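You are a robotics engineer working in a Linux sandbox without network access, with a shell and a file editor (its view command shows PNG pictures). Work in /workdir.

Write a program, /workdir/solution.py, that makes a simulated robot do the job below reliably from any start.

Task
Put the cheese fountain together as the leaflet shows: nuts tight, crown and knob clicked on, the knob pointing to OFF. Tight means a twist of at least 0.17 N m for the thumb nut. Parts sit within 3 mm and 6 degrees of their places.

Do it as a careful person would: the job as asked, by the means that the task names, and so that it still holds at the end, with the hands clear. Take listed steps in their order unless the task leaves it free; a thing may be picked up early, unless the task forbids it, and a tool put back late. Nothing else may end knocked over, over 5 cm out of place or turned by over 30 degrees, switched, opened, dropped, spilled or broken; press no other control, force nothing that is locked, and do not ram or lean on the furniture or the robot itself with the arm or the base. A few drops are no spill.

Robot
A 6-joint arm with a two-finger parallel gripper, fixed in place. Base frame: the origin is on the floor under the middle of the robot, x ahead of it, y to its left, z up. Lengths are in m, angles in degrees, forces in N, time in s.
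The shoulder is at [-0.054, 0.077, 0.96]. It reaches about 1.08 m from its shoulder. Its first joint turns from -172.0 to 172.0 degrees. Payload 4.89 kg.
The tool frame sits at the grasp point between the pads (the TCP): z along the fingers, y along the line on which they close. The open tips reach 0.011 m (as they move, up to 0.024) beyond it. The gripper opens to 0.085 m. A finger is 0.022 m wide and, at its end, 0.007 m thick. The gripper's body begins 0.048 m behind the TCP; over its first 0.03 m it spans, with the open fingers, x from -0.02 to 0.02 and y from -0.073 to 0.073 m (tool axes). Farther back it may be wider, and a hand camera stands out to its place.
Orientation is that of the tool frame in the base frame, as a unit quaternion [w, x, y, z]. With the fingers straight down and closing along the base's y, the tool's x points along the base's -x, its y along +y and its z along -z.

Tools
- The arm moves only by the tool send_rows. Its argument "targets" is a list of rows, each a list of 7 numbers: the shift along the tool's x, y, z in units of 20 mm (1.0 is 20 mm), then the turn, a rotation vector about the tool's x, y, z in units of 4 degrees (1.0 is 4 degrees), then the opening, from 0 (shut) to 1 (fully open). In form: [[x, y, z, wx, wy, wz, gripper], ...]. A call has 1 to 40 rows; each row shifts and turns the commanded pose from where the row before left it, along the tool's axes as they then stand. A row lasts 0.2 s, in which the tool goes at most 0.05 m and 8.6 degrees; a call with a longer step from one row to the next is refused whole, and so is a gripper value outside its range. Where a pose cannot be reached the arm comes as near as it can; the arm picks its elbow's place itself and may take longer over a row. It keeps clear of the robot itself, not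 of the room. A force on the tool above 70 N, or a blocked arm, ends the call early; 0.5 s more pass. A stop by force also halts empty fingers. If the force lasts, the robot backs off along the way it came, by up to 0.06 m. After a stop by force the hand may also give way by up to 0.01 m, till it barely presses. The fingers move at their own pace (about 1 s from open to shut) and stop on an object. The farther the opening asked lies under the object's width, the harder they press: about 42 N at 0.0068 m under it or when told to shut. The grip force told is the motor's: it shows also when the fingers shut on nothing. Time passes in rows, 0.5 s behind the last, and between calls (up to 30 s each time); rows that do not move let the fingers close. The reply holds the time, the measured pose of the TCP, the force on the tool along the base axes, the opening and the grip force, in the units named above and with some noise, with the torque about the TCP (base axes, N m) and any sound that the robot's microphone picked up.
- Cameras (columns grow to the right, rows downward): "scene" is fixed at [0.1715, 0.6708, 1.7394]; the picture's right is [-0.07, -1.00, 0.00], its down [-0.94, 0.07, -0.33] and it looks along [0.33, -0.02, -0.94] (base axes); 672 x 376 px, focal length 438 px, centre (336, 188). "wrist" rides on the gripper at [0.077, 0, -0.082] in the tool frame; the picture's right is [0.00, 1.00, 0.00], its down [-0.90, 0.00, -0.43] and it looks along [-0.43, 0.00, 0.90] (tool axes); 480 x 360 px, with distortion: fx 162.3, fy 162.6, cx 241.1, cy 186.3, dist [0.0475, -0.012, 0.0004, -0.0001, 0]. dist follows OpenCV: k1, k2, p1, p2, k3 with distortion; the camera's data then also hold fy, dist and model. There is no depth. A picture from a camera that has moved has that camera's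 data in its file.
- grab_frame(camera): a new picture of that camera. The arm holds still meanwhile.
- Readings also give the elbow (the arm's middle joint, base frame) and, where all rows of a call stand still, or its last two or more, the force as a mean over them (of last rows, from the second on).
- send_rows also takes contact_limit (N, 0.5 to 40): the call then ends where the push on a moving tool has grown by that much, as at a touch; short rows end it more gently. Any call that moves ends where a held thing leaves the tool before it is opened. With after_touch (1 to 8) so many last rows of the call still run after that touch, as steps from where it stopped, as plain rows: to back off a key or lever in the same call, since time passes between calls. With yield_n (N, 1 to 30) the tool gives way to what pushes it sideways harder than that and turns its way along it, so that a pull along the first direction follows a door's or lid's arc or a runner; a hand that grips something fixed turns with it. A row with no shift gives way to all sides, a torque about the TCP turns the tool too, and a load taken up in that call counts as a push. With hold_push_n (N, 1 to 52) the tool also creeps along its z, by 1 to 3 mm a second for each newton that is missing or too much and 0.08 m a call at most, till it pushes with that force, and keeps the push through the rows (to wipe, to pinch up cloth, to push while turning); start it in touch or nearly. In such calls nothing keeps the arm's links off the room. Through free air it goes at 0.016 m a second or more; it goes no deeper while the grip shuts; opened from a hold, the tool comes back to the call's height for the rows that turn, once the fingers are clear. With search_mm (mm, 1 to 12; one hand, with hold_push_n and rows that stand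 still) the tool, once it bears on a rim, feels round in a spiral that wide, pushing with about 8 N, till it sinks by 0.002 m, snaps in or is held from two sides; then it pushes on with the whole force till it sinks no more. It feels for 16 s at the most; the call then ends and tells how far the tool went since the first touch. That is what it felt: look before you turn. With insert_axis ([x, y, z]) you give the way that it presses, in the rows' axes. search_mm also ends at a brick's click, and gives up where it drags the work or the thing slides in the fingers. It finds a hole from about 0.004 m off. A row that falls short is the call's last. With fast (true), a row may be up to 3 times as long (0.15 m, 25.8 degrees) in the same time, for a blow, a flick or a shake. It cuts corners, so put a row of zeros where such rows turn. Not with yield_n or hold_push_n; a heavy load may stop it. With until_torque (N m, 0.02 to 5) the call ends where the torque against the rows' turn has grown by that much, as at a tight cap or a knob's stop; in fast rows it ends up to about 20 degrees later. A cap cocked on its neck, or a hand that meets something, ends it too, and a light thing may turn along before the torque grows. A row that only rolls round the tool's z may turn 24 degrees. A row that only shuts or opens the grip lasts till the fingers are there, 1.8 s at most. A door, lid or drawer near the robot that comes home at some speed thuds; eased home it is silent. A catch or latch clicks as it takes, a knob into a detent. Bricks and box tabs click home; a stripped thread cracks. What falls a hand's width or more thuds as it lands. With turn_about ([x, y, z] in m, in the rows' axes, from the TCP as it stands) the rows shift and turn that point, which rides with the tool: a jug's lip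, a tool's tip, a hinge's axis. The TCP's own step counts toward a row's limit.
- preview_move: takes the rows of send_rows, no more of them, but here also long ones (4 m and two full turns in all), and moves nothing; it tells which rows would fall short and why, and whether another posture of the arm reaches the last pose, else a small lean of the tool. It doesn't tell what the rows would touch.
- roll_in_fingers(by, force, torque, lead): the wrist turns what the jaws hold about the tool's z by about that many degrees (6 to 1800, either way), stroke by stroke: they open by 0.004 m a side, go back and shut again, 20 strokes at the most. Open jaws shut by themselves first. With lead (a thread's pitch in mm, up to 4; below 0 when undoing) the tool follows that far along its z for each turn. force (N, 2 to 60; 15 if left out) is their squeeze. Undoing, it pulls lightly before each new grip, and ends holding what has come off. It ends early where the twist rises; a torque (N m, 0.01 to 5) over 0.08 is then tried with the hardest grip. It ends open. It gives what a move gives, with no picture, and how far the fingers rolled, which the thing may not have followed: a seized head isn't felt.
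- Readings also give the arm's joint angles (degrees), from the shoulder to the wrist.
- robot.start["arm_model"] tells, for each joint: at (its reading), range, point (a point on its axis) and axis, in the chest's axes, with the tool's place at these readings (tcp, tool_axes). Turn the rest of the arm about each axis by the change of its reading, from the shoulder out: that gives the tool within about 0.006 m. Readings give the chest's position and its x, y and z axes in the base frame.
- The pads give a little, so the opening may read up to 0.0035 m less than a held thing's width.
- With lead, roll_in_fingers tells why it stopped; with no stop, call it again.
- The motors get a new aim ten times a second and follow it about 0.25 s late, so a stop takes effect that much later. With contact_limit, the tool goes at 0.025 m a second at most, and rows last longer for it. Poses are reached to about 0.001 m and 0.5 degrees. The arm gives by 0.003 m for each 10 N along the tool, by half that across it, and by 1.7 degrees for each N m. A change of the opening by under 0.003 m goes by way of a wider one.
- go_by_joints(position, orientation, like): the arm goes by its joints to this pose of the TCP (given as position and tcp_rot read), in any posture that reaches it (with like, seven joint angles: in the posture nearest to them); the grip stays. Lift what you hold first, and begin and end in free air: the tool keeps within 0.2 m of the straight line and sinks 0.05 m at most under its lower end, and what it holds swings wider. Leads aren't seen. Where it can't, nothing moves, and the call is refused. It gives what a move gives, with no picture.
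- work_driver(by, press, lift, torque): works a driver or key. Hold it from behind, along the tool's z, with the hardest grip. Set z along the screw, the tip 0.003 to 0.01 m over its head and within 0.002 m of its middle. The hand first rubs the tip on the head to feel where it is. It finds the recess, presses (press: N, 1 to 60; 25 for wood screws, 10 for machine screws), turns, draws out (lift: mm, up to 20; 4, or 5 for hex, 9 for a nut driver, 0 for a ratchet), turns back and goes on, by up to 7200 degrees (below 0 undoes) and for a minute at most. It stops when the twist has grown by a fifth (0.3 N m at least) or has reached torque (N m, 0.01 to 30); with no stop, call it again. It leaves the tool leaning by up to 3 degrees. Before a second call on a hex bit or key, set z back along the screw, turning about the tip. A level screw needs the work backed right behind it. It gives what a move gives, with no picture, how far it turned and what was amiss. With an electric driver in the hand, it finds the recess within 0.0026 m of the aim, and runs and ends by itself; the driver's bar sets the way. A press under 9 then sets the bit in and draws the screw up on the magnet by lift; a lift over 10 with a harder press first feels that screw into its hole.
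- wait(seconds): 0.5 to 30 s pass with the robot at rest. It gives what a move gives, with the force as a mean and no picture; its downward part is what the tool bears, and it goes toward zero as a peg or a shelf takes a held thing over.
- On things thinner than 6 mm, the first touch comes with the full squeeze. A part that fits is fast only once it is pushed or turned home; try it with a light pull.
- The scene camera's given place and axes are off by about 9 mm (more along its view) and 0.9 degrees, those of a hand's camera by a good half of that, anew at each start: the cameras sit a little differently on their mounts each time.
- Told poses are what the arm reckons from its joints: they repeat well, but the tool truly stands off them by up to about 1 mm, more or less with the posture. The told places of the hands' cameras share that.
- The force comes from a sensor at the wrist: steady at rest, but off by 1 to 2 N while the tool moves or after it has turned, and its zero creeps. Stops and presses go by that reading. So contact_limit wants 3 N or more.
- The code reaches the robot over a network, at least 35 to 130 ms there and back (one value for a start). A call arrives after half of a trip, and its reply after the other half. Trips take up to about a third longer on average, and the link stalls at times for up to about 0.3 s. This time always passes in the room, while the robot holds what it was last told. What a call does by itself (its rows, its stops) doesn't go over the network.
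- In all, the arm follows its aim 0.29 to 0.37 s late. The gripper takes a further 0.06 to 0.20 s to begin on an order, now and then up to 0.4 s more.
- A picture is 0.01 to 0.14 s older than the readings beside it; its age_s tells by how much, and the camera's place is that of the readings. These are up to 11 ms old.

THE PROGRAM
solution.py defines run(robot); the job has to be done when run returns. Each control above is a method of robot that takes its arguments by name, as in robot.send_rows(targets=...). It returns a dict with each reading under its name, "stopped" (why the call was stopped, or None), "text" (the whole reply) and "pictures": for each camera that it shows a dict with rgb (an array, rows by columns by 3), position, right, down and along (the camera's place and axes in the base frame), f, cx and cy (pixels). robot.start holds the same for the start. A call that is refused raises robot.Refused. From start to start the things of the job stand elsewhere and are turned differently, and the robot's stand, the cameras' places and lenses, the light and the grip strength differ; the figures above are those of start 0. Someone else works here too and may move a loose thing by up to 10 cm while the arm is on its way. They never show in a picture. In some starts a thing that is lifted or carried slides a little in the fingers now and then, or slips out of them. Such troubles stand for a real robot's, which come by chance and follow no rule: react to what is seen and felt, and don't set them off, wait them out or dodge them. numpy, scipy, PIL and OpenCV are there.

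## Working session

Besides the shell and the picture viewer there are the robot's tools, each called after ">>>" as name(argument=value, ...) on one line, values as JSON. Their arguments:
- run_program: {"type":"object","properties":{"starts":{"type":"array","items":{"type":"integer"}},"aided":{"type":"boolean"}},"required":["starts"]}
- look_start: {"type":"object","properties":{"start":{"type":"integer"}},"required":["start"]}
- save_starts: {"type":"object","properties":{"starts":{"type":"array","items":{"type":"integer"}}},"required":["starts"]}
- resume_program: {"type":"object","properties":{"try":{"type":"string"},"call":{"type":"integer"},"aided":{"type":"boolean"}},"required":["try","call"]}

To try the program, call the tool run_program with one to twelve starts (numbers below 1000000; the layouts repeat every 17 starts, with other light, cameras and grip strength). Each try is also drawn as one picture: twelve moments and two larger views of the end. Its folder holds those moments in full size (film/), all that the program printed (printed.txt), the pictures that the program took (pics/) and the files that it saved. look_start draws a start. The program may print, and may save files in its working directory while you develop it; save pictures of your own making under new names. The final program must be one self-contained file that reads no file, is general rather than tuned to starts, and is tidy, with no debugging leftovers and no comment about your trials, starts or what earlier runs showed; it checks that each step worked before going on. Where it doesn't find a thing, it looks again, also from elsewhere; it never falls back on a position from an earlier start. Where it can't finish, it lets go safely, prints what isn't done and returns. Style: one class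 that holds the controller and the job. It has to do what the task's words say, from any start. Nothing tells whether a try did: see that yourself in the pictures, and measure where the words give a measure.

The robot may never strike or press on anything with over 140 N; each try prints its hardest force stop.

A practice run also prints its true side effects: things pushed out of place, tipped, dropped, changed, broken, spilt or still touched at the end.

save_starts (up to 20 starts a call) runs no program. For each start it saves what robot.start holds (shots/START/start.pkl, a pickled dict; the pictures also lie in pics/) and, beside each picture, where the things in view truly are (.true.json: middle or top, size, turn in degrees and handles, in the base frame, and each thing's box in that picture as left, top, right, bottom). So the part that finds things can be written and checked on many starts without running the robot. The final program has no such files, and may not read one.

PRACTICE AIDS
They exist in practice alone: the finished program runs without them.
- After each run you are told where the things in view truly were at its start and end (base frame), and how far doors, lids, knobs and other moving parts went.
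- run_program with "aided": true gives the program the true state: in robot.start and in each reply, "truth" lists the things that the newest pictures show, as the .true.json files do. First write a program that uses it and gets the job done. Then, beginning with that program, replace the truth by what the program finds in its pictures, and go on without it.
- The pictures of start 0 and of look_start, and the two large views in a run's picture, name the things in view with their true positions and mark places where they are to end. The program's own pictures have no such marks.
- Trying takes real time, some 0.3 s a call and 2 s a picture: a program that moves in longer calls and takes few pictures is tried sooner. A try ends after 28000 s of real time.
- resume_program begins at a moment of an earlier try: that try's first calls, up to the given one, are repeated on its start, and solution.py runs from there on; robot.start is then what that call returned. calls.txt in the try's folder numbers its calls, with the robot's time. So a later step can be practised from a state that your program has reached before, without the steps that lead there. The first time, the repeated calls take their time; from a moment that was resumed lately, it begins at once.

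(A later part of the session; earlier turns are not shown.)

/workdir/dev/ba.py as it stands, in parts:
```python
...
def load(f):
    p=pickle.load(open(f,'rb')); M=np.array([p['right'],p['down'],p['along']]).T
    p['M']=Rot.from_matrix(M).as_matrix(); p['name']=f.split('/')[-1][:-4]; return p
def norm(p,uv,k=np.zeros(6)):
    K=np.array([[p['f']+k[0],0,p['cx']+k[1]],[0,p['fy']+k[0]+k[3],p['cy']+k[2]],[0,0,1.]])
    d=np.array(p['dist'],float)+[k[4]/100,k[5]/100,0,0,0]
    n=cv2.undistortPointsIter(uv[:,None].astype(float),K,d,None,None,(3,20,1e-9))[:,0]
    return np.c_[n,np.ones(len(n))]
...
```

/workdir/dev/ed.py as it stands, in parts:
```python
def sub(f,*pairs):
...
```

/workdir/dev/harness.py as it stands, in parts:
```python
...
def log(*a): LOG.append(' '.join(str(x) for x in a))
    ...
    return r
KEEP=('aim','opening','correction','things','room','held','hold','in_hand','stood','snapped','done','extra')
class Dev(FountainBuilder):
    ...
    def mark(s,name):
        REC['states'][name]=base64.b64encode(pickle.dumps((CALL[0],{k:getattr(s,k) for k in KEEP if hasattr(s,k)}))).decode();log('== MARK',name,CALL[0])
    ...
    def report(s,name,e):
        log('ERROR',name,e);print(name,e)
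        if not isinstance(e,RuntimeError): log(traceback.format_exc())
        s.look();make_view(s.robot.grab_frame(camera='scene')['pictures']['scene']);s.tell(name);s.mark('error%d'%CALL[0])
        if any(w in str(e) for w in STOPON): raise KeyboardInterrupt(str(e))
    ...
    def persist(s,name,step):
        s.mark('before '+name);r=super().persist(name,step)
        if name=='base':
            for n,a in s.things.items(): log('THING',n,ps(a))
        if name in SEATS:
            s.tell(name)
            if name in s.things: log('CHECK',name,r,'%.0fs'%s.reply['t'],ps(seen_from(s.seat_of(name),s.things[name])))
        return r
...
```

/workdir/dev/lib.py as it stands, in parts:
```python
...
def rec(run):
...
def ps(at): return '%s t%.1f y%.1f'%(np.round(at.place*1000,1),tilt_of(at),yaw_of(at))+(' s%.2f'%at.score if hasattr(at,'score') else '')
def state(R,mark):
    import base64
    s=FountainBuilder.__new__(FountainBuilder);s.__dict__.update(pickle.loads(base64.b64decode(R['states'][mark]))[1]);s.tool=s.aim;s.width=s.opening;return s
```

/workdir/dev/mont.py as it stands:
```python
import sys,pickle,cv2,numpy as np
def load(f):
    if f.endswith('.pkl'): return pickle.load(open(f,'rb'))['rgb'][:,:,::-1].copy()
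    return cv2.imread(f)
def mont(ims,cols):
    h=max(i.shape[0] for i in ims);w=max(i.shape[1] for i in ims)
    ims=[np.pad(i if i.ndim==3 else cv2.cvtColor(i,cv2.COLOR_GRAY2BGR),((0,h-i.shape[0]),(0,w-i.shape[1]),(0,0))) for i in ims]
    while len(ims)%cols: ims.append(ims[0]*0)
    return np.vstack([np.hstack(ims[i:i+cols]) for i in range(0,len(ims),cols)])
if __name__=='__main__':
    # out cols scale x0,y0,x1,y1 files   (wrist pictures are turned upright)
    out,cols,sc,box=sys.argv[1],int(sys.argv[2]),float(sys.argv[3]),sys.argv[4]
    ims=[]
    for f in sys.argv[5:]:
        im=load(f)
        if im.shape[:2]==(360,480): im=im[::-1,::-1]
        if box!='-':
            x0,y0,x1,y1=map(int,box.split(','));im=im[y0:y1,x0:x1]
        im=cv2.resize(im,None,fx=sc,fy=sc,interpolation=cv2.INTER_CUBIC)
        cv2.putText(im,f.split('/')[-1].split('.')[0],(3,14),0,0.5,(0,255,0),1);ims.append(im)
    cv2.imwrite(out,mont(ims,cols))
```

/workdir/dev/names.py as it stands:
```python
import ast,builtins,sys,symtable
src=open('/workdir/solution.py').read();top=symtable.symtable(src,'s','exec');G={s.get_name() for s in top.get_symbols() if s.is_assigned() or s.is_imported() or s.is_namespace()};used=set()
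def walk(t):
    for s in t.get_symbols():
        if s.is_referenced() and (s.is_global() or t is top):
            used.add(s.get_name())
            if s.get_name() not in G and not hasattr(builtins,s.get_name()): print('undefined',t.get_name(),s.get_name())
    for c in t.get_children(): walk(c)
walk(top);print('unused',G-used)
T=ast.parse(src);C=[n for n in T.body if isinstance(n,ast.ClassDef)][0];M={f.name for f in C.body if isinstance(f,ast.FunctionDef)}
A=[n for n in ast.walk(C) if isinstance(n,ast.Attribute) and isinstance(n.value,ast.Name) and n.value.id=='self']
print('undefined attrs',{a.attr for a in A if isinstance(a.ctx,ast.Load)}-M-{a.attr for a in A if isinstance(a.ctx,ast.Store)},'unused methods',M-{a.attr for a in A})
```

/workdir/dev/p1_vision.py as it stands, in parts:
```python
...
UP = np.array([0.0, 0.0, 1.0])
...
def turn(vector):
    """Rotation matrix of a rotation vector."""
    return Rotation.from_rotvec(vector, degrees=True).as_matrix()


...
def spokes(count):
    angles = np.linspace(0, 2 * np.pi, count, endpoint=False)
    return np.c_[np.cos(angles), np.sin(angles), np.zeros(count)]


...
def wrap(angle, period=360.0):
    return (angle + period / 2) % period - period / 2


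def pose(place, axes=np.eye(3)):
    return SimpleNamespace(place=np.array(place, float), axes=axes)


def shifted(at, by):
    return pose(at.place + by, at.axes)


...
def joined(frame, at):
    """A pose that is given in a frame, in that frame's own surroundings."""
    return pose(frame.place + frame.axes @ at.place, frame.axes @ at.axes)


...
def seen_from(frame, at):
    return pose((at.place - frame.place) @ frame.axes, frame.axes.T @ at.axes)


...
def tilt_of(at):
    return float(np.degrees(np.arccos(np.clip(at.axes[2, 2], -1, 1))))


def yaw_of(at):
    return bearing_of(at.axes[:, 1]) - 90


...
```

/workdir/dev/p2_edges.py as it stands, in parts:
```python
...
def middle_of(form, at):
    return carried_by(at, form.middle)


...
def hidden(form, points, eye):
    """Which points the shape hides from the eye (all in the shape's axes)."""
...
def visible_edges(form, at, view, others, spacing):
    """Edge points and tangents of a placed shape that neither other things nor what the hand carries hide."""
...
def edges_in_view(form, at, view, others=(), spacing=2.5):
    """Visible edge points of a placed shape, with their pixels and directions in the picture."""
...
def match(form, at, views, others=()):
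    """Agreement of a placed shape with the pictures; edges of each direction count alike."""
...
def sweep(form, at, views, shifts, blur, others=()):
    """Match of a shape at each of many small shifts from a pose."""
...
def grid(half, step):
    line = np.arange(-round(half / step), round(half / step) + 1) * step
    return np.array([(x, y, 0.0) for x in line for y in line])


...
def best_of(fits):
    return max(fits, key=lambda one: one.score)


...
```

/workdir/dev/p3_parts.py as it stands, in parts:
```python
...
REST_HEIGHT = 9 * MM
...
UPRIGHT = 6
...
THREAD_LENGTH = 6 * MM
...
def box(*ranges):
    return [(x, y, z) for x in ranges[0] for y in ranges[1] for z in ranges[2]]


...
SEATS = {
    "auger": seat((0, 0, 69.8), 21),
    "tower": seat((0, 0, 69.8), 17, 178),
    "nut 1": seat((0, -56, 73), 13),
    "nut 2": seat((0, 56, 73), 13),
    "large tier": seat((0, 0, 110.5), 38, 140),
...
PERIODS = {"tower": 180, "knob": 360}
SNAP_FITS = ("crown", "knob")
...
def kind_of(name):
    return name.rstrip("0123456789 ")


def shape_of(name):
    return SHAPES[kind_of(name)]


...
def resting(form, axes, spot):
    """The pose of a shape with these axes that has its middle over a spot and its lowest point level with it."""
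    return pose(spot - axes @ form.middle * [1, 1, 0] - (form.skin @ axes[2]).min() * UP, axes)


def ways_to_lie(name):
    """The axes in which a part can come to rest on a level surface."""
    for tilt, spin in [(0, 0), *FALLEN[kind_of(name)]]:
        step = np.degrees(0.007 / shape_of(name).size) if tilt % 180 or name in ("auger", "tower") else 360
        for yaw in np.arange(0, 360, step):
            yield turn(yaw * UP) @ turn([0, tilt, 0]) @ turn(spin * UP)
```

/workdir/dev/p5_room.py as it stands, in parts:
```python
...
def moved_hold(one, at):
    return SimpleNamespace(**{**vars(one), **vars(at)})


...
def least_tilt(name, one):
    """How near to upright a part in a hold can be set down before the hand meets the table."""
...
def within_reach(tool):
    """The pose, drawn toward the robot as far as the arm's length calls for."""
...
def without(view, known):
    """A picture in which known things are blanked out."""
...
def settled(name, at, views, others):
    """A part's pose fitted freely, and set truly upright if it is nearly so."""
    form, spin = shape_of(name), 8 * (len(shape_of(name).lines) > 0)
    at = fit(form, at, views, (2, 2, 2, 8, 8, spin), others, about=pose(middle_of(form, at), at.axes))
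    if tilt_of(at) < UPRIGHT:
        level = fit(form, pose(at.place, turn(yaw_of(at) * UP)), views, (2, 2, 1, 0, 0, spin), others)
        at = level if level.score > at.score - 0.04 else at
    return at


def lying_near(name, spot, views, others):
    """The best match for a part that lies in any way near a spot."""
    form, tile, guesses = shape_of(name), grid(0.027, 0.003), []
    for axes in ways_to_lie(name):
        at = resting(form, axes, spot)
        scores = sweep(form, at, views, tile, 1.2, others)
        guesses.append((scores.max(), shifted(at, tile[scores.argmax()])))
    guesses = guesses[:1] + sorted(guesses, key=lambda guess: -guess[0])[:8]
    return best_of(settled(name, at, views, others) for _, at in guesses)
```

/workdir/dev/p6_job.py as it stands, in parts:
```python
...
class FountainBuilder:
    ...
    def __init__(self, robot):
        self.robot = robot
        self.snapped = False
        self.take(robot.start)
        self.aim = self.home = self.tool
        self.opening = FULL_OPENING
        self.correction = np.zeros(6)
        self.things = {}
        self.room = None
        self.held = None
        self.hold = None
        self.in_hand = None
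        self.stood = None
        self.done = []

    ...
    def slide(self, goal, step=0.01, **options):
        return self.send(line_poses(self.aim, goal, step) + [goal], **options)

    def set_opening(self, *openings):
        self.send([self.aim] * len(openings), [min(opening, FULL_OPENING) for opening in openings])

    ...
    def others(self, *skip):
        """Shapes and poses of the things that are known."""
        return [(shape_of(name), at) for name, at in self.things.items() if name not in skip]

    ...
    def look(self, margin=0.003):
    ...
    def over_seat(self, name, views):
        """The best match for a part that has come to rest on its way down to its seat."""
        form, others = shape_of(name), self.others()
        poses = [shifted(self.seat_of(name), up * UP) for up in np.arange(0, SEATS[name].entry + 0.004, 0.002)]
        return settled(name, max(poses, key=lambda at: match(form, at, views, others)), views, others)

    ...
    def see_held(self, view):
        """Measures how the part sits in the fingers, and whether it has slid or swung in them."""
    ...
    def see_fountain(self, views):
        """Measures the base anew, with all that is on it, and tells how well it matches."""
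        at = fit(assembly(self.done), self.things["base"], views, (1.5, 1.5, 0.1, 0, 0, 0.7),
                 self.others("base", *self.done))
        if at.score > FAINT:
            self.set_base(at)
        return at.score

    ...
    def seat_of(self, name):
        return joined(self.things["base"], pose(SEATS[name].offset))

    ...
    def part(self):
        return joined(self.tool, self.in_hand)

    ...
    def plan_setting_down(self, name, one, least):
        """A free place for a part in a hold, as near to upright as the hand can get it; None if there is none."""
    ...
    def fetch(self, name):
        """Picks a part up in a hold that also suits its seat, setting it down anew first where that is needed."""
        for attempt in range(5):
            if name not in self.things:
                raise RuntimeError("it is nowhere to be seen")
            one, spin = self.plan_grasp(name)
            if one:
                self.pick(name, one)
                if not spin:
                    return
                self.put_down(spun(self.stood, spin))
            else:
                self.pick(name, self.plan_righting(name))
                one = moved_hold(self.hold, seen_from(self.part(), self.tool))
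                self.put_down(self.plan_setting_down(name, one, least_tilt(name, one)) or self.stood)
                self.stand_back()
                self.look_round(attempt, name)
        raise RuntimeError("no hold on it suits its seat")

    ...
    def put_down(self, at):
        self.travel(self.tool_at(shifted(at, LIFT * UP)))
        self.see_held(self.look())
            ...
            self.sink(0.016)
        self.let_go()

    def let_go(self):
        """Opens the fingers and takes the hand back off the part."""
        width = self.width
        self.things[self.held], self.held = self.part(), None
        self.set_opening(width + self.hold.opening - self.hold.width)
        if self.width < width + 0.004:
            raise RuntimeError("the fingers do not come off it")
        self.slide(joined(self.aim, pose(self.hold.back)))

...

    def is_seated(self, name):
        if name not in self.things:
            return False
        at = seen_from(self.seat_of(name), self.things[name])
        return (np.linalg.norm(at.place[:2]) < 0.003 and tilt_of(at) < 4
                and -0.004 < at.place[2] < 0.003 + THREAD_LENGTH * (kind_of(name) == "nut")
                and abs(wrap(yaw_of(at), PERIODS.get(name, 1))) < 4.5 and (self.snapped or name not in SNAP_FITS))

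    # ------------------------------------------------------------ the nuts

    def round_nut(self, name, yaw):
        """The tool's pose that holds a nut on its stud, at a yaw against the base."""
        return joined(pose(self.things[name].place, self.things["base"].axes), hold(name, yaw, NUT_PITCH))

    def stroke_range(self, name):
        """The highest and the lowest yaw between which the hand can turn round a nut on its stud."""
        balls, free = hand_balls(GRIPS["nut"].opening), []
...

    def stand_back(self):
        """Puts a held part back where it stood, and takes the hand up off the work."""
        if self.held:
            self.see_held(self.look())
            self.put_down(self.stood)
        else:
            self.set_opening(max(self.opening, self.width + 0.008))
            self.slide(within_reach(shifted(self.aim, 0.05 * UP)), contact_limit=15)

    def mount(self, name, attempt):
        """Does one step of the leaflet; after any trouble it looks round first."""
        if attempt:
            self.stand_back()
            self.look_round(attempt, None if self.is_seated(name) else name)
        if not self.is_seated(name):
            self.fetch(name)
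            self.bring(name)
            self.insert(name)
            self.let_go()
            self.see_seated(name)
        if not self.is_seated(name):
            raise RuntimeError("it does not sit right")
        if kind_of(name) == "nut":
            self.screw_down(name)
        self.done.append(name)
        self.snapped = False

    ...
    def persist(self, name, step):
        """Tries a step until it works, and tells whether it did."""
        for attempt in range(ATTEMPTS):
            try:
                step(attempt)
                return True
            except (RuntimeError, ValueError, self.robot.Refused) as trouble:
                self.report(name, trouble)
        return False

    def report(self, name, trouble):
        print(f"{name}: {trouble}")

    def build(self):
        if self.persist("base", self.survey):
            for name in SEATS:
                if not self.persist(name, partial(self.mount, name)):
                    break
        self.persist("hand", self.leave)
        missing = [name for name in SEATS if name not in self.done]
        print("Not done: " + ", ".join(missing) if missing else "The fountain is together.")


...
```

```bash
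cd /workdir/dev; cat p4_arm.py; cat lib.py build.py; for s in 1 9 13; do cat ../runs/023_start$s/printed.txt | tail -8 | cut -c1-250; ls ../runs/023_start$s; done
```

```text
# ---------------------------------------------------------------- the hand and the arm

FULL_OPENING = 0.085
ARM_AXIS = np.array([0.06, 0.0, 0.96])
ARM_LENGTH = 0.817


def hand_axes(yaw, pitch):
    """Tool axes with the fingers tipped from straight down by pitch toward yaw, the camera behind them."""
    return turn([0, 0, yaw]) @ turn([0, 180 - pitch, 0])


def tip_depth(width):
    """How far the finger tips reach beyond the TCP at an opening."""
    return np.sqrt(0.057 ** 2 - (width / 2 - 0.0054) ** 2) - 0.0326


def chain(start, end, radius, count):
    return np.c_[np.linspace(start, end, count), np.full(count, radius)]


@lru_cache(maxsize=32)
def hand_balls(width):
    """Balls (x, y, z, radius) that cover the hand, in the tool's axes."""
    y, tip = width / 2 / MM, tip_depth(width) / MM
    quarter = np.vstack([
        chain((7.5, y + 3.5, tip - 3.5), (7.5, y + 3.5, tip - 35), 3.8, 7),
        chain((2, y + 3.5, tip - 3.5), (2, y + 3.5, tip - 8), 3.8, 2),
        chain((1, y + 7.5, tip - 13), (4, y + 8, tip - 43), 7.5, 5),
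        chain((9, y + 8, tip - 43), (12, 13, -77), 7, 7),
        chain((7, y + 21, tip - 49), (7, 61, -74 - y / 4), 7, 7),
        chain((3, 53, -78), (3, 40, -83), 10, 2),
        chain((0, 8, -62), (0, 28, -82), 14, 3),
        chain((24, 6, -111), (15, 19, -111), 14, 2)])
    middle = np.vstack([
        chain((0, 0, -130), (0, 0, -270), 39, 6),
        chain((45, 0, -114), (70, 0, -102), 7, 3),
        chain((82, -5, -95), (82, 5, -95), 18, 2),
        chain((-44, -6, -91), (-44, 6, -91), 16, 2),
        chain((-44, -6, -105), (-44, 6, -105), 16, 2)])
    return np.vstack([quarter * [a, b, 1, 1] for a in (-1, 1) for b in (-1, 1)] + [middle]) * MM


def placed(balls, at):
    return np.c_[carried_by(at, balls[:, :3]), balls[:, 3]]


def arm_posture(tool):
    """For a pose of the tool: spare reach, the last joint's angle, and how the wrist's links lie."""
    wrist = tool.place - 0.2417 * tool.axes[:, 2] - ARM_AXIS
    offset = np.degrees(np.arcsin(min(1.0, 0.134 / np.hypot(*wrist[:2]))))
    left = heading(bearing_of(wrist) - offset + 90)
    link = unit(np.cross(tool.axes[:, 2], left))
    span = wrist - 0.1 * link - 0.134 * left
    return SimpleNamespace(spare=ARM_LENGTH - np.linalg.norm(span), span=span, left=left, link=link,
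                           roll=np.degrees(np.arctan2(link @ tool.axes[:, 1], -link @ tool.axes[:, 0])))


def arm_balls(tool):
    """Balls that cover the wrist and the near half of the forearm, with room to spare."""
    arm = arm_posture(tool)
    end = ARM_AXIS + arm.span
    corner = end + 0.134 * arm.left
    bend = np.sqrt(max(ARM_LENGTH ** 2 - arm.span @ arm.span, 0)) / 2
    elbow = ARM_AXIS + 0.53 * arm.span + bend * unit(np.cross(arm.span, arm.left))
    return np.vstack([chain(corner - 0.02 * arm.link, corner + 0.06 * arm.link, 0.058, 3),
                      chain(corner - 0.05 * arm.left, corner - 0.15 * arm.left, 0.065, 3),
                      chain(end, (end + elbow) / 2, 0.055, 5)])


def reachable(tool, margin=1.0):
    arm = arm_posture(tool)
    return arm.spare > 0.008 * margin and abs(arm.roll) < 172 - 4 * margin and abs(tool.axes[:, 2] @ arm.left) < 0.94


def mask_hand(view, tool, width, margin):
    """Marks the pixels of a hand-camera picture that the hand itself covers."""
    height, across = view.rgb.shape[:2]
    pixels = np.dstack(np.meshgrid(np.arange(1, across, 3), np.arange(1, height, 3)))
    rays = unit(camera_rays(view, pixels) @ view.axes.T)
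    balls = hand_balls(width)
    balls = placed(balls[balls[:, 0] < 0.04], tool)
    toward = balls[:, :3] - view.place
    limit = np.sqrt((toward ** 2).sum(1) - (balls[:, 3] + margin) ** 2)
    clear = np.all(rays @ toward.T < limit, axis=1).reshape(pixels.shape[:2])
    view.clear = cv2.resize(clear.astype(np.float32), (across, height))


def line_poses(start, end, step, angle=7.0):
    """Poses along a straight move that speeds up and slows down gently."""
    swing = turn_vector(end.axes @ start.axes.T)
    need = max(np.linalg.norm(end.place - start.place) / step, np.linalg.norm(swing) / angle)
    pace = np.ones(1) if need < 0.34 else np.r_[0.33, 0.67, np.ones(max(0, int(need) - 1)), 0.67, 0.33]
    return [pose(start.place + share * (end.place - start.place), turn(share * swing) @ start.axes)
            for share in np.cumsum(pace) / pace.sum()]


# ---------------------------------------------------------------- calibration of the hand camera

def feature_tracks(views):
    """Marks that several pictures share: picture number, mark number and pixel of each sighting."""
    finder = cv2.SIFT_create(contrastThreshold=0.02, enable_precise_upscale=True)
    pixels, looks, rays = [], [], []
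    for view in views:
        grey = cv2.cvtColor(view.rgb, cv2.COLOR_RGB2GRAY)
        marks, look = finder.detectAndCompute(grey, (view.clear > 0.99).astype(np.uint8))
        small = [mark.size < 8 for mark in marks]
        pixels.append(np.array([mark.pt for mark in marks])[small])
        looks.append(np.sqrt(look / look.sum(1, keepdims=True))[small])
        rays.append(unit(camera_rays(view, pixels[-1]) @ view.axes.T))
    first = np.cumsum([0] + [len(one) for one in pixels])
    pairs = []
    for i, view in enumerate(views):
        for j in range(i):
            unlike = 1 - looks[i] @ looks[j].T
            own, partner = np.arange(len(unlike)), unlike.argmin(1)
            best, second = np.sort(unlike, 1)[:, :2].T
            base, normal = view.place - views[j].place, np.cross(rays[i], rays[j][partner])
            good = (unlike.argmin(0)[partner] == own) & (best < 0.65 * second)
            good &= np.abs(normal @ base) < 0.02 * (np.linalg.norm(normal, axis=1) + np.linalg.norm(base))
            pairs += zip(own[good] + first[i], partner[good] + first[j])
    links = coo_matrix((np.ones(len(pairs)), np.array(pairs).T), (first[-1], first[-1]))
    mark = connected_components(links, directed=False)[1]
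    keep = np.bincount(mark)[mark] >= 3
    return np.repeat(np.arange(len(views)), np.diff(first))[keep], mark[keep], np.vstack(pixels)[keep]


def calibrate(views):
    """The camera's offset on its mount that makes the rays of shared marks meet."""
    number, mark, pixels = feature_tracks(views)
    seen = camera_rays(views[0], pixels)
    told_axes = np.array([view.told_axes for view in views])
    told_places = np.array([view.told_place for view in views])

    def misses(correction):
        axes = (told_axes @ turn(correction[3:]))[number]
        eyes = (told_places + told_axes @ correction[:3] * MM)[number]
        rays = unit(np.einsum("nij,nj->ni", axes, seen))
        weight = np.ones(len(rays))
        for _ in range(2):
            across = (np.eye(3) - rays[:, :, None] * rays[:, None]) * weight[:, None, None]
            left, right = np.zeros((mark.max() + 1, 3, 3)), np.zeros((mark.max() + 1, 3, 1))
            np.add.at(left, mark, across)
            np.add.at(right, mark, across @ eyes[:, :, None])
            toward = np.linalg.solve(left + 1e-9 * np.eye(3), right)[mark, :, 0] - eyes
            weight = 1 / (toward ** 2).sum(1)
        local = np.einsum("nji,nj->ni", axes, toward)
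        return (views[0].focal * (local[:, :2] / np.maximum(local[:, 2:], 0.03) - seen[:, :2])).ravel()

    result = np.zeros(6)
    for limit in (6.0, 2.0, 1.0, 0.8, 0.8):
        mark = np.unique(mark, return_inverse=True)[1]
        result = least_squares(misses, result, loss="cauchy", f_scale=limit / 3, max_nfev=15).x
        keep = np.linalg.norm(misses(result).reshape(-1, 2), axis=1) < limit
        keep &= np.bincount(mark, keep)[mark] >= 3
        number, mark, seen = number[keep], mark[keep], seen[keep]
    return result
import glob,os,pickle,sys,time,json
_d=os.path.dirname(os.path.abspath(__file__))
for _f in sorted(glob.glob(_d+'/p[0-9]_*.py')): exec(compile(open(_f).read(),_f,'exec'))
from mont import mont
np.set_printoptions(precision=2,suppress=True,linewidth=200)
COR=np.array([-4.95,2.05,-3.5,-0.03,0.30,-0.60])
def V(n):
    p=pickle.load(open(f'{_d}/../runs/003_start0/{n}.pkl','rb'));v=make_view(p,COR); v.name=n
    m=np.max([pickle.load(open(f'{_d}/../runs/003_start0/{k}.pkl','rb'))['rgb'].mean(2) for k in('auger4','auger5','bowl1','auger1','small0','knob0')],0)
    v.clear=cv2.erode((m>85).astype(np.uint8)|(np.arange(360)<205)[:,None],np.ones((7,7))).astype(np.float32); return v
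def draw(v,items,size=300,others=(),pad=8):
    px=np.vstack([edges_in_view(f,a,v,others)[1] for f,a in items])
    if not len(px): return np.zeros((size,size,3),np.uint8)
    c=(px.max(0)+px.min(0))/2; h=(px.max(0)-px.min(0)).max()/2+pad; s=size/2/h
    if v.rgb.shape[0]==360: s=-s
    A=np.array([[s,0,size/2-s*c[0]],[0,s,size/2-s*c[1]]])
    im=cv2.warpAffine((255*(v.rgb[:,:,::-1]/255)**0.7).astype(np.uint8),A,(size,size),flags=cv2.INTER_CUBIC)
    for q in px@A[:,:2].T+A[:,2]: cv2.circle(im,tuple(int(x*16) for x in q),12,(0,255,0),-1,cv2.LINE_AA,4)
    cv2.putText(im,getattr(v,'name',''),(2,12),0,0.4,(0,255,255),1)
    return im
def fitshape(make,x0,at,views,slack,sd=2.0,its=6):
    "fit shape parameters together with the pose"
    x=np.array(x0,float); offsets=np.arange(-6,6.01,0.25); n=len(x)
    from scipy.spatial import cKDTree
    at=fit(make(x),at,views,slack)
    for width in [1.5,1.0]+[0.7]*its:
        S,L=[],[]
        for v in views:
            pts,px,al=edges_in_view(make(x),at,v,getattr(v,'others',()))
            if len(pts)<4: continue
            s,ac=edge_profiles(v,px,al,offsets); cols=[]
            for i in range(n):
                xx=x.copy();xx[i]+=0.2
                _,p2,a2=edges_in_view(make(xx),at,v,spacing=0.2); d,j=cKDTree(np.c_[p2,a2*5]).query(np.c_[px,al*5])
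                cols.append(np.where(d<1,((p2[j]-px)*ac).sum(1)/0.2,0))
            for m in [a*MM for a in np.eye(3)]+[np.cross(np.radians(a),pts-at.place) for a in np.eye(3)]:
                cols.append(((project(v,pts+0.1*m)-px)*ac).sum(1)*10)
            S.append(s);L.append(np.stack(cols,1))
        S=np.vstack(S);L=np.vstack(L);ch=np.zeros(n+6);st=np.r_[np.full(n,1/sd**2),1/np.maximum(slack,1e-3)**2]
        for _ in range(15):
            pull=S*np.exp(-0.5*((offsets-(L@ch)[:,None])/width)**2);m=pull.sum(1)+1e-9;W=L.T*m/(m+8*width)
            ch=np.linalg.solve(W@L+np.diag(st),W@(pull@offsets/m)-st*np.r_[x-x0,np.zeros(6)])
        x+=ch[:n];at=pose(at.place+ch[n:n+3]*MM,turn(ch[n+3:])@at.axes)
    at.score=match(make(x),at,views)
    return x,at
NAMES={'fountain base':'base','auger':'rest','fountain tower':'tower','large fountain tier':'large tier','medium fountain tier':'medium tier','small fountain tier':'small tier','auger bearing':'bearing','thumb nut':'nut','fountain crown':'crown','heat knob':'knob','hot dip cup':'cup','mild dip cup':'cup'}
def survey(s):
    D=pickle.load(open(f'{_d}/../runs/005_start{s}/survey.pkl','rb'));vs=[];T={}
    for p,pl,ax,tr in D:
        v=make_view(p);v.tool=pose(pl,ax);mask_hand(v,v.tool,0.085,0.009);vs.append(v)
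        for t in tr:
            if t['name'] in NAMES and t['centre'] not in [x['centre'] for x in T.setdefault(NAMES[t['name']],[])]: T[NAMES[t['name']]].append(t)
    c=calibrate(vs)
    for v in vs: correct_view(v,c);mask_hand(v,v.tool,0.085,0.003)
    return vs,T,c
def rec(run):
    d=glob.glob(f'{_d}/../runs/'+run+('' if '_' in run else '*'))[0];R=pickle.load(open(d+'/rec.pkl','rb'))
    class Lazy(dict):
      def __getitem__(D,c):
        x=dict.__getitem__(D,c)
        v=SimpleNamespace(**{'carried':[],**x});v.rgb=cv2.imdecode(v.rgb,1);v.clear=cv2.imdecode(v.clear,0).astype(np.float32)/255;v.name=str(c)
        v.tone=cv2.GaussianBlur(np.log(v.rgb.astype(np.float32) + 40), (0, 0), 0.6)
        v.carried=[(next(f for f in SHAPES.values() if f.lathes and np.allclose(f.lathes[0].profile[:2],o.lathes[0].profile[:2],atol=.002)),a) for o,a in v.carried if any(f.lathes and np.allclose(f.lathes[0].profile[:2],o.lathes[0].profile[:2],atol=.002) for f in SHAPES.values())]
        return v
    R['views']=Lazy(R['views'])
    return R
def ps(at): return '%s t%.1f y%.1f'%(np.round(at.place*1000,1),tilt_of(at),yaw_of(at))+(' s%.2f'%at.score if hasattr(at,'score') else '')
def state(R,mark):
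    import base64
    s=FountainBuilder.__new__(FountainBuilder);s.__dict__.update(pickle.loads(base64.b64decode(R['states'][mark]))[1]);s.tool=s.aim;s.width=s.opening;return s
# build.py experiment.py [run mark]
import sys,glob,pickle,base64,os
os.chdir(os.path.dirname(os.path.abspath(__file__)))
src=''.join(open(f).read() for f in sorted(glob.glob('p[0-9]_*.py')))
if len(sys.argv)>1:
    st=None
    if len(sys.argv)>2:
        d=glob.glob('../runs/'+sys.argv[2]+('' if '_' in sys.argv[2] else '*'))[0];st=pickle.load(open(d+'/rec.pkl','rb'))['states'][sys.argv[3]];print('resume',d[8:],'call',pickle.loads(base64.b64decode(st))[0])
    src+=open('harness.py').read()+'STATE=%r\n'%st+open(sys.argv[1]).read()
compile(src,'solution.py','exec');open('../solution.py','w').write(src)
nut 2 it slipped out of the fingers
large tier it slipped out of the fingers
medium tier it slipped out of the fingers
medium tier the hand has no room to take it
medium tier the hand has no room to take it
medium tier the hand has no room to take it
medium tier the hand has no room to take it
Not done: medium tier, small tier, crown, bearing, knob
calls.txt
film
film.png
log.txt
pics
printed.txt
rec.pkl
solution.py
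nut 2 it slipped out of the fingers
large tier it slipped out of the fingers
medium tier it slipped out of the fingers
medium tier the hand has no room to take it
medium tier the hand has no room to take it
medium tier the hand has no room to take it
medium tier the hand has no room to take it
Not done: medium tier, small tier, crown, bearing, knob
calls.txt
film
film.png
log.txt
pics
printed.txt
rec.pkl
solution.py
nut 2 it slipped out of the fingers
large tier it slipped out of the fingers
medium tier it slipped out of the fingers
medium tier the hand has no room to take it
medium tier the hand has no room to take it
medium tier the hand has no room to take it
medium tier the hand has no room to take it
Not done: medium tier, small tier, crown, bearing, knob
calls.txt
film
film.png
log.txt
pics
printed.txt
rec.pkl
solution.py
```

```bash
cd /workdir/dev; sed -n 280,292p p6_job.py; cat ed.py; ./L 023_start15 'TIPPED small' | grep -vE 'fit |TRUE' | head -40 | cut -c1-160; ./L 023_start15 'TIPPED medium' 'TIPPED small' | grep -E 'MARK|STRAY|ERROR|LOOKS' | cut -c1-160
```

```text
                fits = [lying_near(name, np.r_[middle[:2], level], near, others), settled(name, guess, near, others)]
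                at = max(fits, key=lambda at: at.score - 20 * max(self.room.place[2] - lowest(form, at), 0))
                if looks_right(kind_of(name), at, near) and lowest(form, at) > self.room.place[2] - 0.005:
                    self.things[name] = with_spin(name, at, near)
                    return

    def over_seat(self, name, views):
        """The best match for a part that has come to rest on its way down to its seat."""
        form, others = shape_of(name), self.others()
        poses = [shifted(self.seat_of(name), up * UP) for up in np.arange(0, SEATS[name].entry + 0.004, 0.002)]
        return settled(name, max(poses, key=lambda at: match(form, at, views, others)), views, others)

    def look_closely(self, name, at):
def sub(f,*pairs):
    s=open(f).read()
    for a,b in pairs:
        if isinstance(a,tuple):
            i=s.index(a[0]);j=s.index(a[1],i) if a[1] else len(s);s=s[:i]+b+s[j:]
        else:
            assert s.count(a)==1,(f,a,s.count(a));s=s.replace(a,b)
    open(f,'w').write(s)
TIPPED small tier
#509 1436s set_opening<see_work 1 [478.4 682.5 1049.7] F [0.86,-0.76,-0.74] T [0.14,0.06,0.1] w50.8 g0 
#510 1437s set_opening<see_work 1 [478.4 682.5 1049.7] F [0.82,-0.86,-0.63] T [0.15,0.07,0.09] w0.0 g26 
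ERROR small tier it slipped out of the fingers
== MARK error512 512
#513 1439s set_opening<stand_back 1 [478.4 682.5 1049.7] F [0.89,-0.95,-0.6] T [0.12,0.04,0.08] w8.0 g0 
#514 1442s slide<stand_back 9 {'cl': 15} [478.4 682.5 1099.6] F [0.3,0.5,-0.4] T [-0.01,0.0,-0.03] w8.0 g0 
#515 1444s travel<look_round 8 [412.2 588.4 1081.] F [1.6,-2.8,-0.4] T [0.39,0.26,0.05] w81.3 g0 
#517 1446s travel<look_round 8 [554. 475.6 1031.] F [1.2,-2.1,-0.6] T [0.29,0.18,0.07] w85.2 g0 
#519 1449s travel<look_round 8 [609.8 532.6 1020.8] F [0.3,-0.4,-0.5] T [0.06,-0.02,0.06] w85.2 g0 
#521 1452s travel<look_round 15 [567.7 461.9 1010.5] F [5.6,-7.1,-2.4] T [0.85,0.82,0.09] w85.2 g0 
#523 1455s travel<look_round 10 [355.8 645.1 990.7] F [4.5,-4.9,-1.8] T [0.57,0.54,0.24] w85.2 g0 
#525 1458s travel<look_round 11 [355.4 730.2 990.5] F [0.5,-0.7,-0.2] T [0.09,0.01,0.07] w85.2 g0 
#527 1461s travel<look_round 9 [270.8 673.6 1011.1] F [0.3,-1.1,-0.1] T [0.21,0.05,0.02] w85.2 g0 
#529 1492s travel<look_closely 31 [513.1 645.4 954.7] F [6.1,-8.4,-3.0] T [0.98,0.87,0.07] w85.2 g0 
#531 1497s travel<look_closely 22 [512.2 621.2 1034.8] F [0.9,-2.1,-1.1] T [0.31,0.12,0.07] w85.2 g0 
#533 1501s travel<look_closely 17 [534.6 626.8 934.9] F [-1.6,0.9,1.4] T [-0.05,-0.25,0.01] w85.2 g0 
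LOOKS small tier False [530,532,534] [536.6 654.1 778.6] t[44. -22.7] y-25.1 s0.36 120
#535 1511s travel<look_closely 39 [806.6 333.5 882.2] F [7.2,-9.8,-3.3] T [1.09,1.08,-0.06] w85.2 g0 
#537 1516s travel<look_closely 18 [793.7 312.6 881.9] F [2.8,-3.7,-0.9] T [0.48,0.41,0.12] w85.2 g0 
#539 1520s travel<look_closely 17 [815.9 305.5 881.3] F [-1.1,0.5,0.9] T [-0.01,-0.16,0.0] w85.2 g0 
LOOKS small tier False [536,538,540] [806.5 318.5 741.5] t[-0. 0.] y0.0 s0.30 0
#541 1528s travel<look_closely 33 [763.3 540.7 855.5] F [7.4,-9.6,-3.1] T [1.1,1.08,0.01] w85.2 g0 
#543 1533s travel<look_closely 18 [811. 560.2 855.1] F [1.6,-3.0,-1.1] T [0.41,0.22,0.11] w85.2 g0 
#545 1537s travel<look_closely 17 [784.9 525.6 855.9] F [-1.2,0.5,1.0] T [0.02,-0.18,0.0] w85.2 g0 
LOOKS small tier True [542,544,546] [880.3 604.9 779.] t[39.1 -32.] y-40.7 s0.39 118
STRAY small tier ('[880.3 604.9 779.] t[39.1 -32.] y-40.7 s0.39',118,array([891.,597.,772.]))
== MARK right546 546
ERROR small tier the hand has no room to take it
== MARK error548 548
#549 1540s set_opening<stand_back 1 [784.8 525.6 855.5] F [-1.33,0.69,0.89] T [-0.02,-0.22,-0.01] w85.2 g0 
#550 1544s slide<stand_back 9 {'cl': 15} [776.6 519. 905.6] F [0.0,-0.1,-0.2] T [0.03,0.0,-0.01] w85.2 g0 
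#551 1548s travel<look_round 16 [394.9 621.7 1080.3] F [3.6,-3.6,-1.8] T [0.41,0.51,0.07] w85.2 g0 
#553 1550s travel<look_round 8 [536.5 508.4 1030.8] F [2.6,-3.3,-1.3] T [0.35,0.36,0.13] w85.2 g0 
#555 1552s travel<look_round 8 [593. 565. 1020.6] F [1.7,-1.0,-1.4] T [0.11,0.1,0.19] w85.2 g0 
#557 1556s travel<look_round 15 [550.2 494. 1011.] F [7.0,-7.8,-3.6] T [0.85,1.01,0.08] w85.2 g0 
#559 1559s travel<look_round 10 [338.5 678.2 990.1] F [4.9,-5.7,-3.2] T [0.57,0.52,0.3] w85.2 g0 
#561 1562s travel<look_round 11 [338.3 762.9 990.5] F [1.6,-1.0,-1.6] T [0.11,0.08,0.17] w85.2 g0 
#563 1564s travel<look_round 9 [253.2 706.4 1010.4] F [2.0,-1.8,-1.0] T [0.22,0.29,0.09] w85.2 g0 
#565 1595s travel<look_closely 23 [547.7 677.6 1016.4] F [7.3,-9.3,-3.8] T [0.98,1.04,0.04] w85.2 g0 
ERROR medium tier it slipped out of the fingers
== MARK error402 402
LOOKS medium tier True [420,422,424] [529.8 682.1 785.2] t[39. -1.] y-2.7 s0.52 137
STRAY medium tier ('[529.8 682.1 785.2] t[39. -1.] y-2.7 s0.52',137,array([541.,682.,773.]))
== MARK right424 424
ERROR medium tier the hand has no room to take it
== MARK error426 426
LOOKS medium tier True [444,446,448] [534.3 685.3 781.6] t[43.2 3.1] y2.4 s0.44 131
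STRAY medium tier ('[534.3 685.3 781.6] t[43.2 3.1] y2.4 s0.44',131,array([547.,686.,771.]))
== MARK right448 448
ERROR medium tier the hand has no room to take it
== MARK error450 450
LOOKS medium tier True [468,470,472] [481.2 686.6 892.5] t[-0. 0.] y-0.0 s0.45 0
STRAY medium tier ('[481.2 686.6 892.5] t[-0. 0.] y-0.0 s0.45',0,array([481.,687.,909.]))
== MARK before small tier 472
ERROR small tier it is not where it was
== MARK error477 477
LOOKS small tier True [495,497,499] [297.6 674.2 740.5] t[-0. -0.] y0.0 s0.65 0
STRAY small tier ('[297.6 674.2 740.5] t[-0. -0.] y0.0 s0.65',0,array([298.,674.,756.]))
== MARK drop small tier 508
```

```bash
cd /workdir/dev; cat > e1.py <<'EOF'
from ed import sub
sub('p5_room.py',
('''    """A part's pose fitted freely, and set truly upright if it is nearly so."""''','''    """A part's pose fitted freely, and set truly upright if it is nearly so; it scores less if much of it is hidden."""'''),
('''        at = level if level.score > at.score - 0.04 else at
    return at
''','''        at = level if level.score > at.score - 0.04 else at
    shown = max(len(edges_in_view(form, at, view, others)[0]) / (1 + len(visible_edges(form, at, view, (), 2.5)[0]))
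                for view in views)
    at.score *= min(shown / 0.6, 1)
    return at
'''))
sub('p6_job.py',
('''        form, others = shape_of(name), self.others()
        poses = [shifted(self.seat_of(name), up * UP) for up in np.arange(0, SEATS[name].entry + 0.004, 0.002)]
        return settled(name, max(poses, key=lambda at: match(form, at, views, others)), views, others)
''','''        aside = np.arange(-0.012, 0.013, 0.003)
        shifts = np.array(box(aside, aside, np.arange(0, SEATS[name].entry + 0.004, 0.003)))
        leans = [np.zeros(3), *12 * spokes(6), *25 * spokes(12)]
        poses = [joined(self.seat_of(name), pose(np.zeros(3), turn(lean))) for lean in leans]
        return best_placing(name, poses, shifts, views, self.others())
'''))
sub('p5_room.py',(('def lying_near',None),'''def best_placing(name, poses, shifts, views, others):
    """The best match for a part among some poses, each with some shifts; the first pose is always fitted."""
    guesses = []
    for at in poses:
        scores = sweep(shape_of(name), at, views, shifts, 1.2, others)
        guesses.append((scores.max(), shifted(at, shifts[scores.argmax()])))
    guesses = guesses[:1] + sorted(guesses, key=lambda guess: -guess[0])[:8]
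    return best_of(settled(name, at, views, others) for _, at in guesses)


def lying_near(name, spot, views, others):
    """The best match for a part that lies in any way near a spot."""
    poses = [resting(shape_of(name), axes, spot) for axes in ways_to_lie(name)]
    return best_placing(name, poses, grid(0.027, 0.003), views, others)
'''))
EOF
python3 e1.py; cat > m30.py <<'EOF'
from lib import *
import base64
for run in ['023_start15','023_start12','023_start9']:
    R=rec(run);log=open(f'../runs/{run}/log.txt').read().split('\n')
    for i,l in enumerate(log):
        if l.startswith('TIPPED'):
            name=l[7:];m=next(x for x in log[i:] if 'MARK error' in x).split()[2];n=int(m[5:])
            s=state(R,m);s.things.pop(name,None)
            cs=[c for c in sorted(R['views']) if c>n][:7];vs=[R['views'][c] for c in cs]
            s.see_fountain(vs)
            loose=s.others('base',*s.done);vs=[without(v,loose) for v in vs]
            t=time.time();a=s.over_seat(name,vs)
            print(run,name,ps(a),np.round(middle_of(shape_of(name),a)*1000),'%.1fs'%(time.time()-t),[x[8:].replace('fountain','') for x in log[i:i+14] if 'TRUE' in x and 'base' not in x and 'rest' not in x][:1])
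EOF
OMP_NUM_THREADS=1 python3 m30.py
```

```text
023_start15 auger [482.2 687.  810.7] t0.0 y40.1 s0.30 [482. 687. 901.] 2.8s ['auger [0.482, 0.688, 0.901] yaw -27.0 tilt 0 [0.81, 0.991]']
023_start15 tower [483.5 686.8 825.7] t0.0 y51.7 s0.52 [484. 687. 910.] 7.5s [' tower [0.484, 0.688, 0.91] yaw -38.0 tilt 0 [0.826, 0.994]']
023_start15 nut 1 [521.8 647.1 818.9] t0.0 y44.7 s0.55 [522. 647. 830.] 3.5s ['thumb nut [0.522, 0.648, 0.83] yaw -107.0 tilt 0 [0.819, 0.841]']
023_start15 nut 2 [443.1 726.4 818.3] t0.0 y44.5 s0.53 [443. 726. 829.] 3.0s ['thumb nut [0.522, 0.647, 0.824] yaw -135.0 tilt 0 [0.813, 0.835]']
023_start15 large tier [481.3 685.8 849.9] t0.0 y45.8 s0.50 [481. 686. 869.] 7.8s ['large  tier [0.481, 0.687, 0.869] yaw -22.0 tilt 0 [0.85, 0.887]']
023_start15 medium tier [481.4 686.4 892. ] t0.0 y45.9 s0.45 [481. 686. 909.] 6.1s ['medium  tier [0.481, 0.687, 0.909] yaw 26.0 tilt 0 [0.892, 0.925]']
023_start15 small tier [485.8 689.7 959.9] t24.3 y44.5 s0.45 [481. 686. 974.] 4.3s ['small  tier [0.481, 0.686, 0.973] yaw -62.0 tilt 25 [0.939, 1.008]']
023_start12 tower [543.7 637.6 827.5] t5.8 y45.1 s0.55 [537. 632. 911.] 8.1s [' tower [0.538, 0.632, 0.91] yaw -45.0 tilt 6 [0.823, 0.996]']
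023_start12 nut 1 [580.3 596.9 820.2] t0.0 y41.0 s0.55 [580. 597. 831.] 3.4s ['thumb nut [0.581, 0.597, 0.83] yaw -93.0 tilt 0 [0.819, 0.841]']
023_start12 nut 2 [506.5 681.  820.1] t0.0 y40.7 s0.53 [507. 681. 831.] 3.1s ['thumb nut [0.507, 0.681, 0.83] yaw -31.0 tilt 0 [0.819, 0.841]']
023_start12 large tier [541.1 640.  851.1] t0.0 y41.9 s0.51 [541. 640. 870.] 7.7s ['large  tier [0.542, 0.64, 0.868] yaw 163.0 tilt 0 [0.85, 0.887]']
023_start12 medium tier [541.  639.4 893.3] t0.0 y42.0 s0.42 [541. 639. 910.] 5.6s ['medium  tier [0.542, 0.639, 0.909] yaw 87.0 tilt 0 [0.892, 0.926]']
023_start9 auger [482.4 686.4 810.7] t0.0 y39.8 s0.36 [482. 686. 901.] 2.7s ['auger [0.482, 0.687, 0.901] yaw -30.0 tilt 0 [0.81, 0.991]']
023_start9 tower [483.3 685.7 810. ] t0.0 y44.8 s0.54 [483. 686. 894.] 8.1s [' tower [0.483, 0.687, 0.894] yaw -45.0 tilt 0 [0.81, 0.978]']
023_start9 nut 1 [521.8 646.7 818.8] t0.0 y44.9 s0.54 [522. 647. 830.] 3.4s ['thumb nut [0.522, 0.648, 0.83] yaw -78.0 tilt 0 [0.819, 0.841]']
023_start9 nut 2 [443.3 726.2 817.9] t0.0 y45.1 s0.52 [443. 726. 829.] 3.1s ['thumb nut [0.522, 0.648, 0.824] yaw -109.0 tilt 0 [0.813, 0.835]']
023_start9 large tier [479.7 687.6 849.9] t0.0 y46.1 s0.50 [480. 688. 869.] 7.9s ['large  tier [0.48, 0.689, 0.869] yaw -27.0 tilt 0 [0.85, 0.888]']
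023_start9 medium tier [479.9 688.3 891.8] t0.0 y46.1 s0.48 [480. 688. 908.] 4.9s ['medium  tier [0.48, 0.689, 0.909] yaw -65.0 tilt 0 [0.892, 0.925]']
```

```bash
cd /workdir/dev; cat > m31.py <<'EOF'
import glob,pickle,re,numpy as np
for d in sorted(glob.glob('../runs/0*')):
    try: R=pickle.load(open(d+'/rec.pkl','rb'));log=open(d+'/log.txt').read().split('\n')
    except Exception: continue
    T=R.get('truth',{})
    marks=[(int(l.split()[-1]),' '.join(l.split()[3:-1])) for l in log if l.startswith('== MARK before')]
    last={};out=[]
    for c in sorted(T):
        seen={}
        for t in T[c] or []: seen.setdefault(t['name'],[]).append(np.array(t['centre']))
        for n,ps in seen.items():
            for p in ps:
                old=last.setdefault(n,[])
                dd=[np.linalg.norm(p-q) for q,_ in old]
                if dd and min(dd)<0.008: old[int(np.argmin(dd))]=(p,c);continue
                if dd and min(dd)<0.12 and abs(old[int(np.argmin(dd))][0][2]-p[2])<0.002 and c>22 and p[2]<0.86 and not('nut' in n and p[2]>.8):
                    step=[m for k,m in marks if k<=c][-1:] 
                    out.append('%s %dmm #%d-%d in %s'%(n.replace('fountain ',''),min(dd)*1000,old[int(np.argmin(dd))][1],c,step))
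                old.append((p,c))
    if out: print(d[8:],'; '.join(out)[:260])
EOF
python3 m31.py
```

```text
009_start0 thumb nut 65mm #106-106 in []; mild dip cup 90mm #106-106 in []
011_start0 thumb nut 65mm #69-69 in []; mild dip cup 90mm #69-69 in []
012_start0 mild dip cup 90mm #87-87 in []
015_start14 auger bearing 11mm #179-183 in []; tasting spoon 37mm #189-189 in []
015_start2 medium tier 97mm #122-124 in []; tasting spoon 75mm #200-230 in []; tasting spoon 38mm #230-230 in []
015_start3 tasting spoon 75mm #206-210 in []; tasting spoon 37mm #213-213 in []
016_start3 mild dip cup 90mm #154-154 in []
017_start10 tasting spoon 38mm #326-326 in ['nut 1']; auger bearing 86mm #1406-1408 in ['bearing']
017_start4 tasting spoon 38mm #553-553 in ['nut 2']; tasting spoon 37mm #814-814 in ['nut 2']; medium tier 55mm #1061-1063 in ['medium tier']
017_start5 tasting spoon 37mm #567-567 in ['nut 1']; tasting spoon 38mm #1586-1586 in ['knob']
018_start12 medium tier 90mm #269-276 in ['medium tier']; tasting spoon 38mm #332-332 in ['crown']
018_start32 small tier 16mm #305-311 in ['small tier']; small tier 16mm #309-336 in ['small tier']
018_start7 tasting spoon 38mm #124-124 in ['tower']
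019_start10 tasting spoon 38mm #446-447 in ['knob']; tasting spoon 37mm #450-450 in ['knob']
019_start20 small tier 76mm #339-342 in ['small tier']
019_start4 tasting spoon 38mm #337-337 in ['large tier']; small tier 8mm #371-376 in ['small tier']; small tier 8mm #374-407 in ['small tier']; heat knob 8mm #456-469 in ['knob']
019_start5 tower 21mm #42-48 in ['tower']; tasting spoon 37mm #57-57 in ['tower']
019_start7 thumb nut 99mm #165-167 in ['nut 2']; tasting spoon 38mm #446-446 in ['knob']
020_start2 tasting spoon 38mm #136-271 in ['nut 2']
020_start4 tasting spoon 38mm #434-434 in ['knob']
020_start5 tasting spoon 37mm #350-350 in ['knob']
021_start5 heat knob 65mm #56-58 in ['nut 1']; tasting spoon 37mm #60-60 in ['nut 1']; auger 42mm #473-483 in ['tower']; thumb nut 15mm #452-483 in ['tower']
021_start9 tasting spoon 38mm #2-76 in ['nut 1']; tasting spoon 75mm #278-311 in ['bearing']; auger bearing 35mm #278-314 in ['bearing']; thumb nut 18mm #380-390 in ['crown']; small tier 16mm #459-461 in ['crown']; small tier 16mm #454-468 in ['crown']; tower 14mm #485-4
022_start12 tower 9mm #39-45 in ['base']; small tier 49mm #89-103 in ['small tier']; mild dip cup 14mm #95-105 in ['small tier']; small tier 24mm #89-140 in ['small tier']; hot dip cup 30mm #132-142 in ['small tier']; small tier 23mm #93-173 in ['small tier']; small tier 
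022_start16 tower 29mm #35-90 in ['tower']; thumb nut 39mm #358-371 in ['nut 1']; crown 37mm #361-371 in ['nut 1']; crown 11mm #389-392 in ['nut 1']
022_start5 tasting spoon 37mm #178-178 in ['tower']; thumb nut 90mm #42-265 in ['nut 1']
023_start1 tasting spoon 38mm #167-167 in ['nut 2']; tasting spoon 37mm #314-314 in ['large tier']
023_start12 tasting spoon 38mm #353-353 in ['large tier']
023_start15 tasting spoon 38mm #41-41 in ['auger']; small tier 71mm #472-475 in ['small tier']; tasting spoon 37mm #520-520 in ['small tier']; tasting spoon 38mm #536-536 in ['small tier']
023_start5 tower 14mm #44-49 in ['tower']; tasting spoon 37mm #350-350 in ['large tier']; tasting spoon 38mm #350-350 in ['large tier']
023_start9 tasting spoon 38mm #221-221 in ['nut 2']
```

```bash
cd /workdir/dev; cat > e2.py <<'EOF'
from ed import sub
import re
s=open('p6_job.py').read().replace('self.snapped','self.fitted');open('p6_job.py','w').write(s)
sub('p6_job.py',
('''                if self.fitted if name in SNAP_FITS else height < 0.0025:
                    return
''','''                if name not in SNAP_FITS:
                    self.fitted = height < 0.0025
                if self.fitted:
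                    return
'''),
(('    def is_seated','    # ------------------------------------------------------------ the nuts'),'''    def is_seated(self, name):
        """Whether a part was felt or heard to go home, and is seen at its place."""
        if not self.fitted or name not in self.things:
            return False
        at = seen_from(self.seat_of(name), self.things[name])
        return (np.linalg.norm(at.place[:2]) < 0.003 and tilt_of(at) < 4
                and -0.004 < at.place[2] < 0.003 + THREAD_LENGTH * (kind_of(name) == "nut")
                and abs(wrap(yaw_of(at), PERIODS.get(name, 1))) < 4.5)

'''),
('''                one = moved_hold(self.hold, seen_from(self.part(), self.tool))
                self.put_down(self.plan_setting_down(name, one, least_tilt(name, one)) or self.stood)
''','''                self.set_aside()
'''),
('''    def let_go(self):
''','''    def set_aside(self):
        """Puts the held part down at a free place, as near to upright as may be."""
        one = moved_hold(self.hold, seen_from(self.part(), self.tool))
        self.put_down(self.plan_setting_down(self.held, one, least_tilt(self.held, one)) or self.stood)

    def let_go(self):
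'''),
(('    def stand_back','    def mount'),'''    def stand_back(self):
        """Puts a held part back on the table, and takes the hand up off the work."""
        if not self.held:
            self.set_opening(max(self.opening, self.width + 0.008))
            self.slide(within_reach(shifted(self.aim, 0.05 * UP)), contact_limit=15)
            return
        self.see_held(self.look())
        if tilt_of(self.stood) < UPRIGHT and self.stood.place[2] < self.room.place[2] + 2 * REST_HEIGHT:
            self.put_down(self.stood)
        else:
            self.set_aside()

'''),
('''                self.report(name, trouble)
''','''                print(f"{name}: {trouble}")
'''),
(('    def report','    def build'),''))
sub('harness.py',("'snapped'","'fitted'"),
("""        s.mark('before '+name);r=super().persist(name,step)
""","""        def step2(a):
            try: step(a)
            except Exception as e: s.report(name,e);raise
        s.mark('before '+name);r=super().persist(name,step2)
"""),("log('ERROR',name,e);print(name,e)","log('ERROR',name,e)"))
EOF
python3 e2.py; cat > x11.py <<'EOF'
DROPPED=set()
def experiment(s):
    work=s.see_work
    skip=['auger','tower','nut 1','nut 2','large tier'] if s.home.place[0]<0.1 else ['auger','tower','nut 1','medium tier'] if s.home.place[0]<0.35 else ['nut 1','nut 2','large tier','medium tier']
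    def see_work(name,views):
        if name not in DROPPED and name not in skip:
            DROPPED.add(name);s.mark('drop '+name);log('TIPPED',name);s.set_opening(s.width+0.006);s.set_opening(0);s.held=None;raise RuntimeError('dropped')
        return work(name,views)
    s.see_work=see_work
    s.build()
ATTEMPTS=5
EOF
python3 build.py x11.py; python3 names.py
```

```text
unused {'run'}
undefined attrs set() unused methods {'__init__', 'build'}
```

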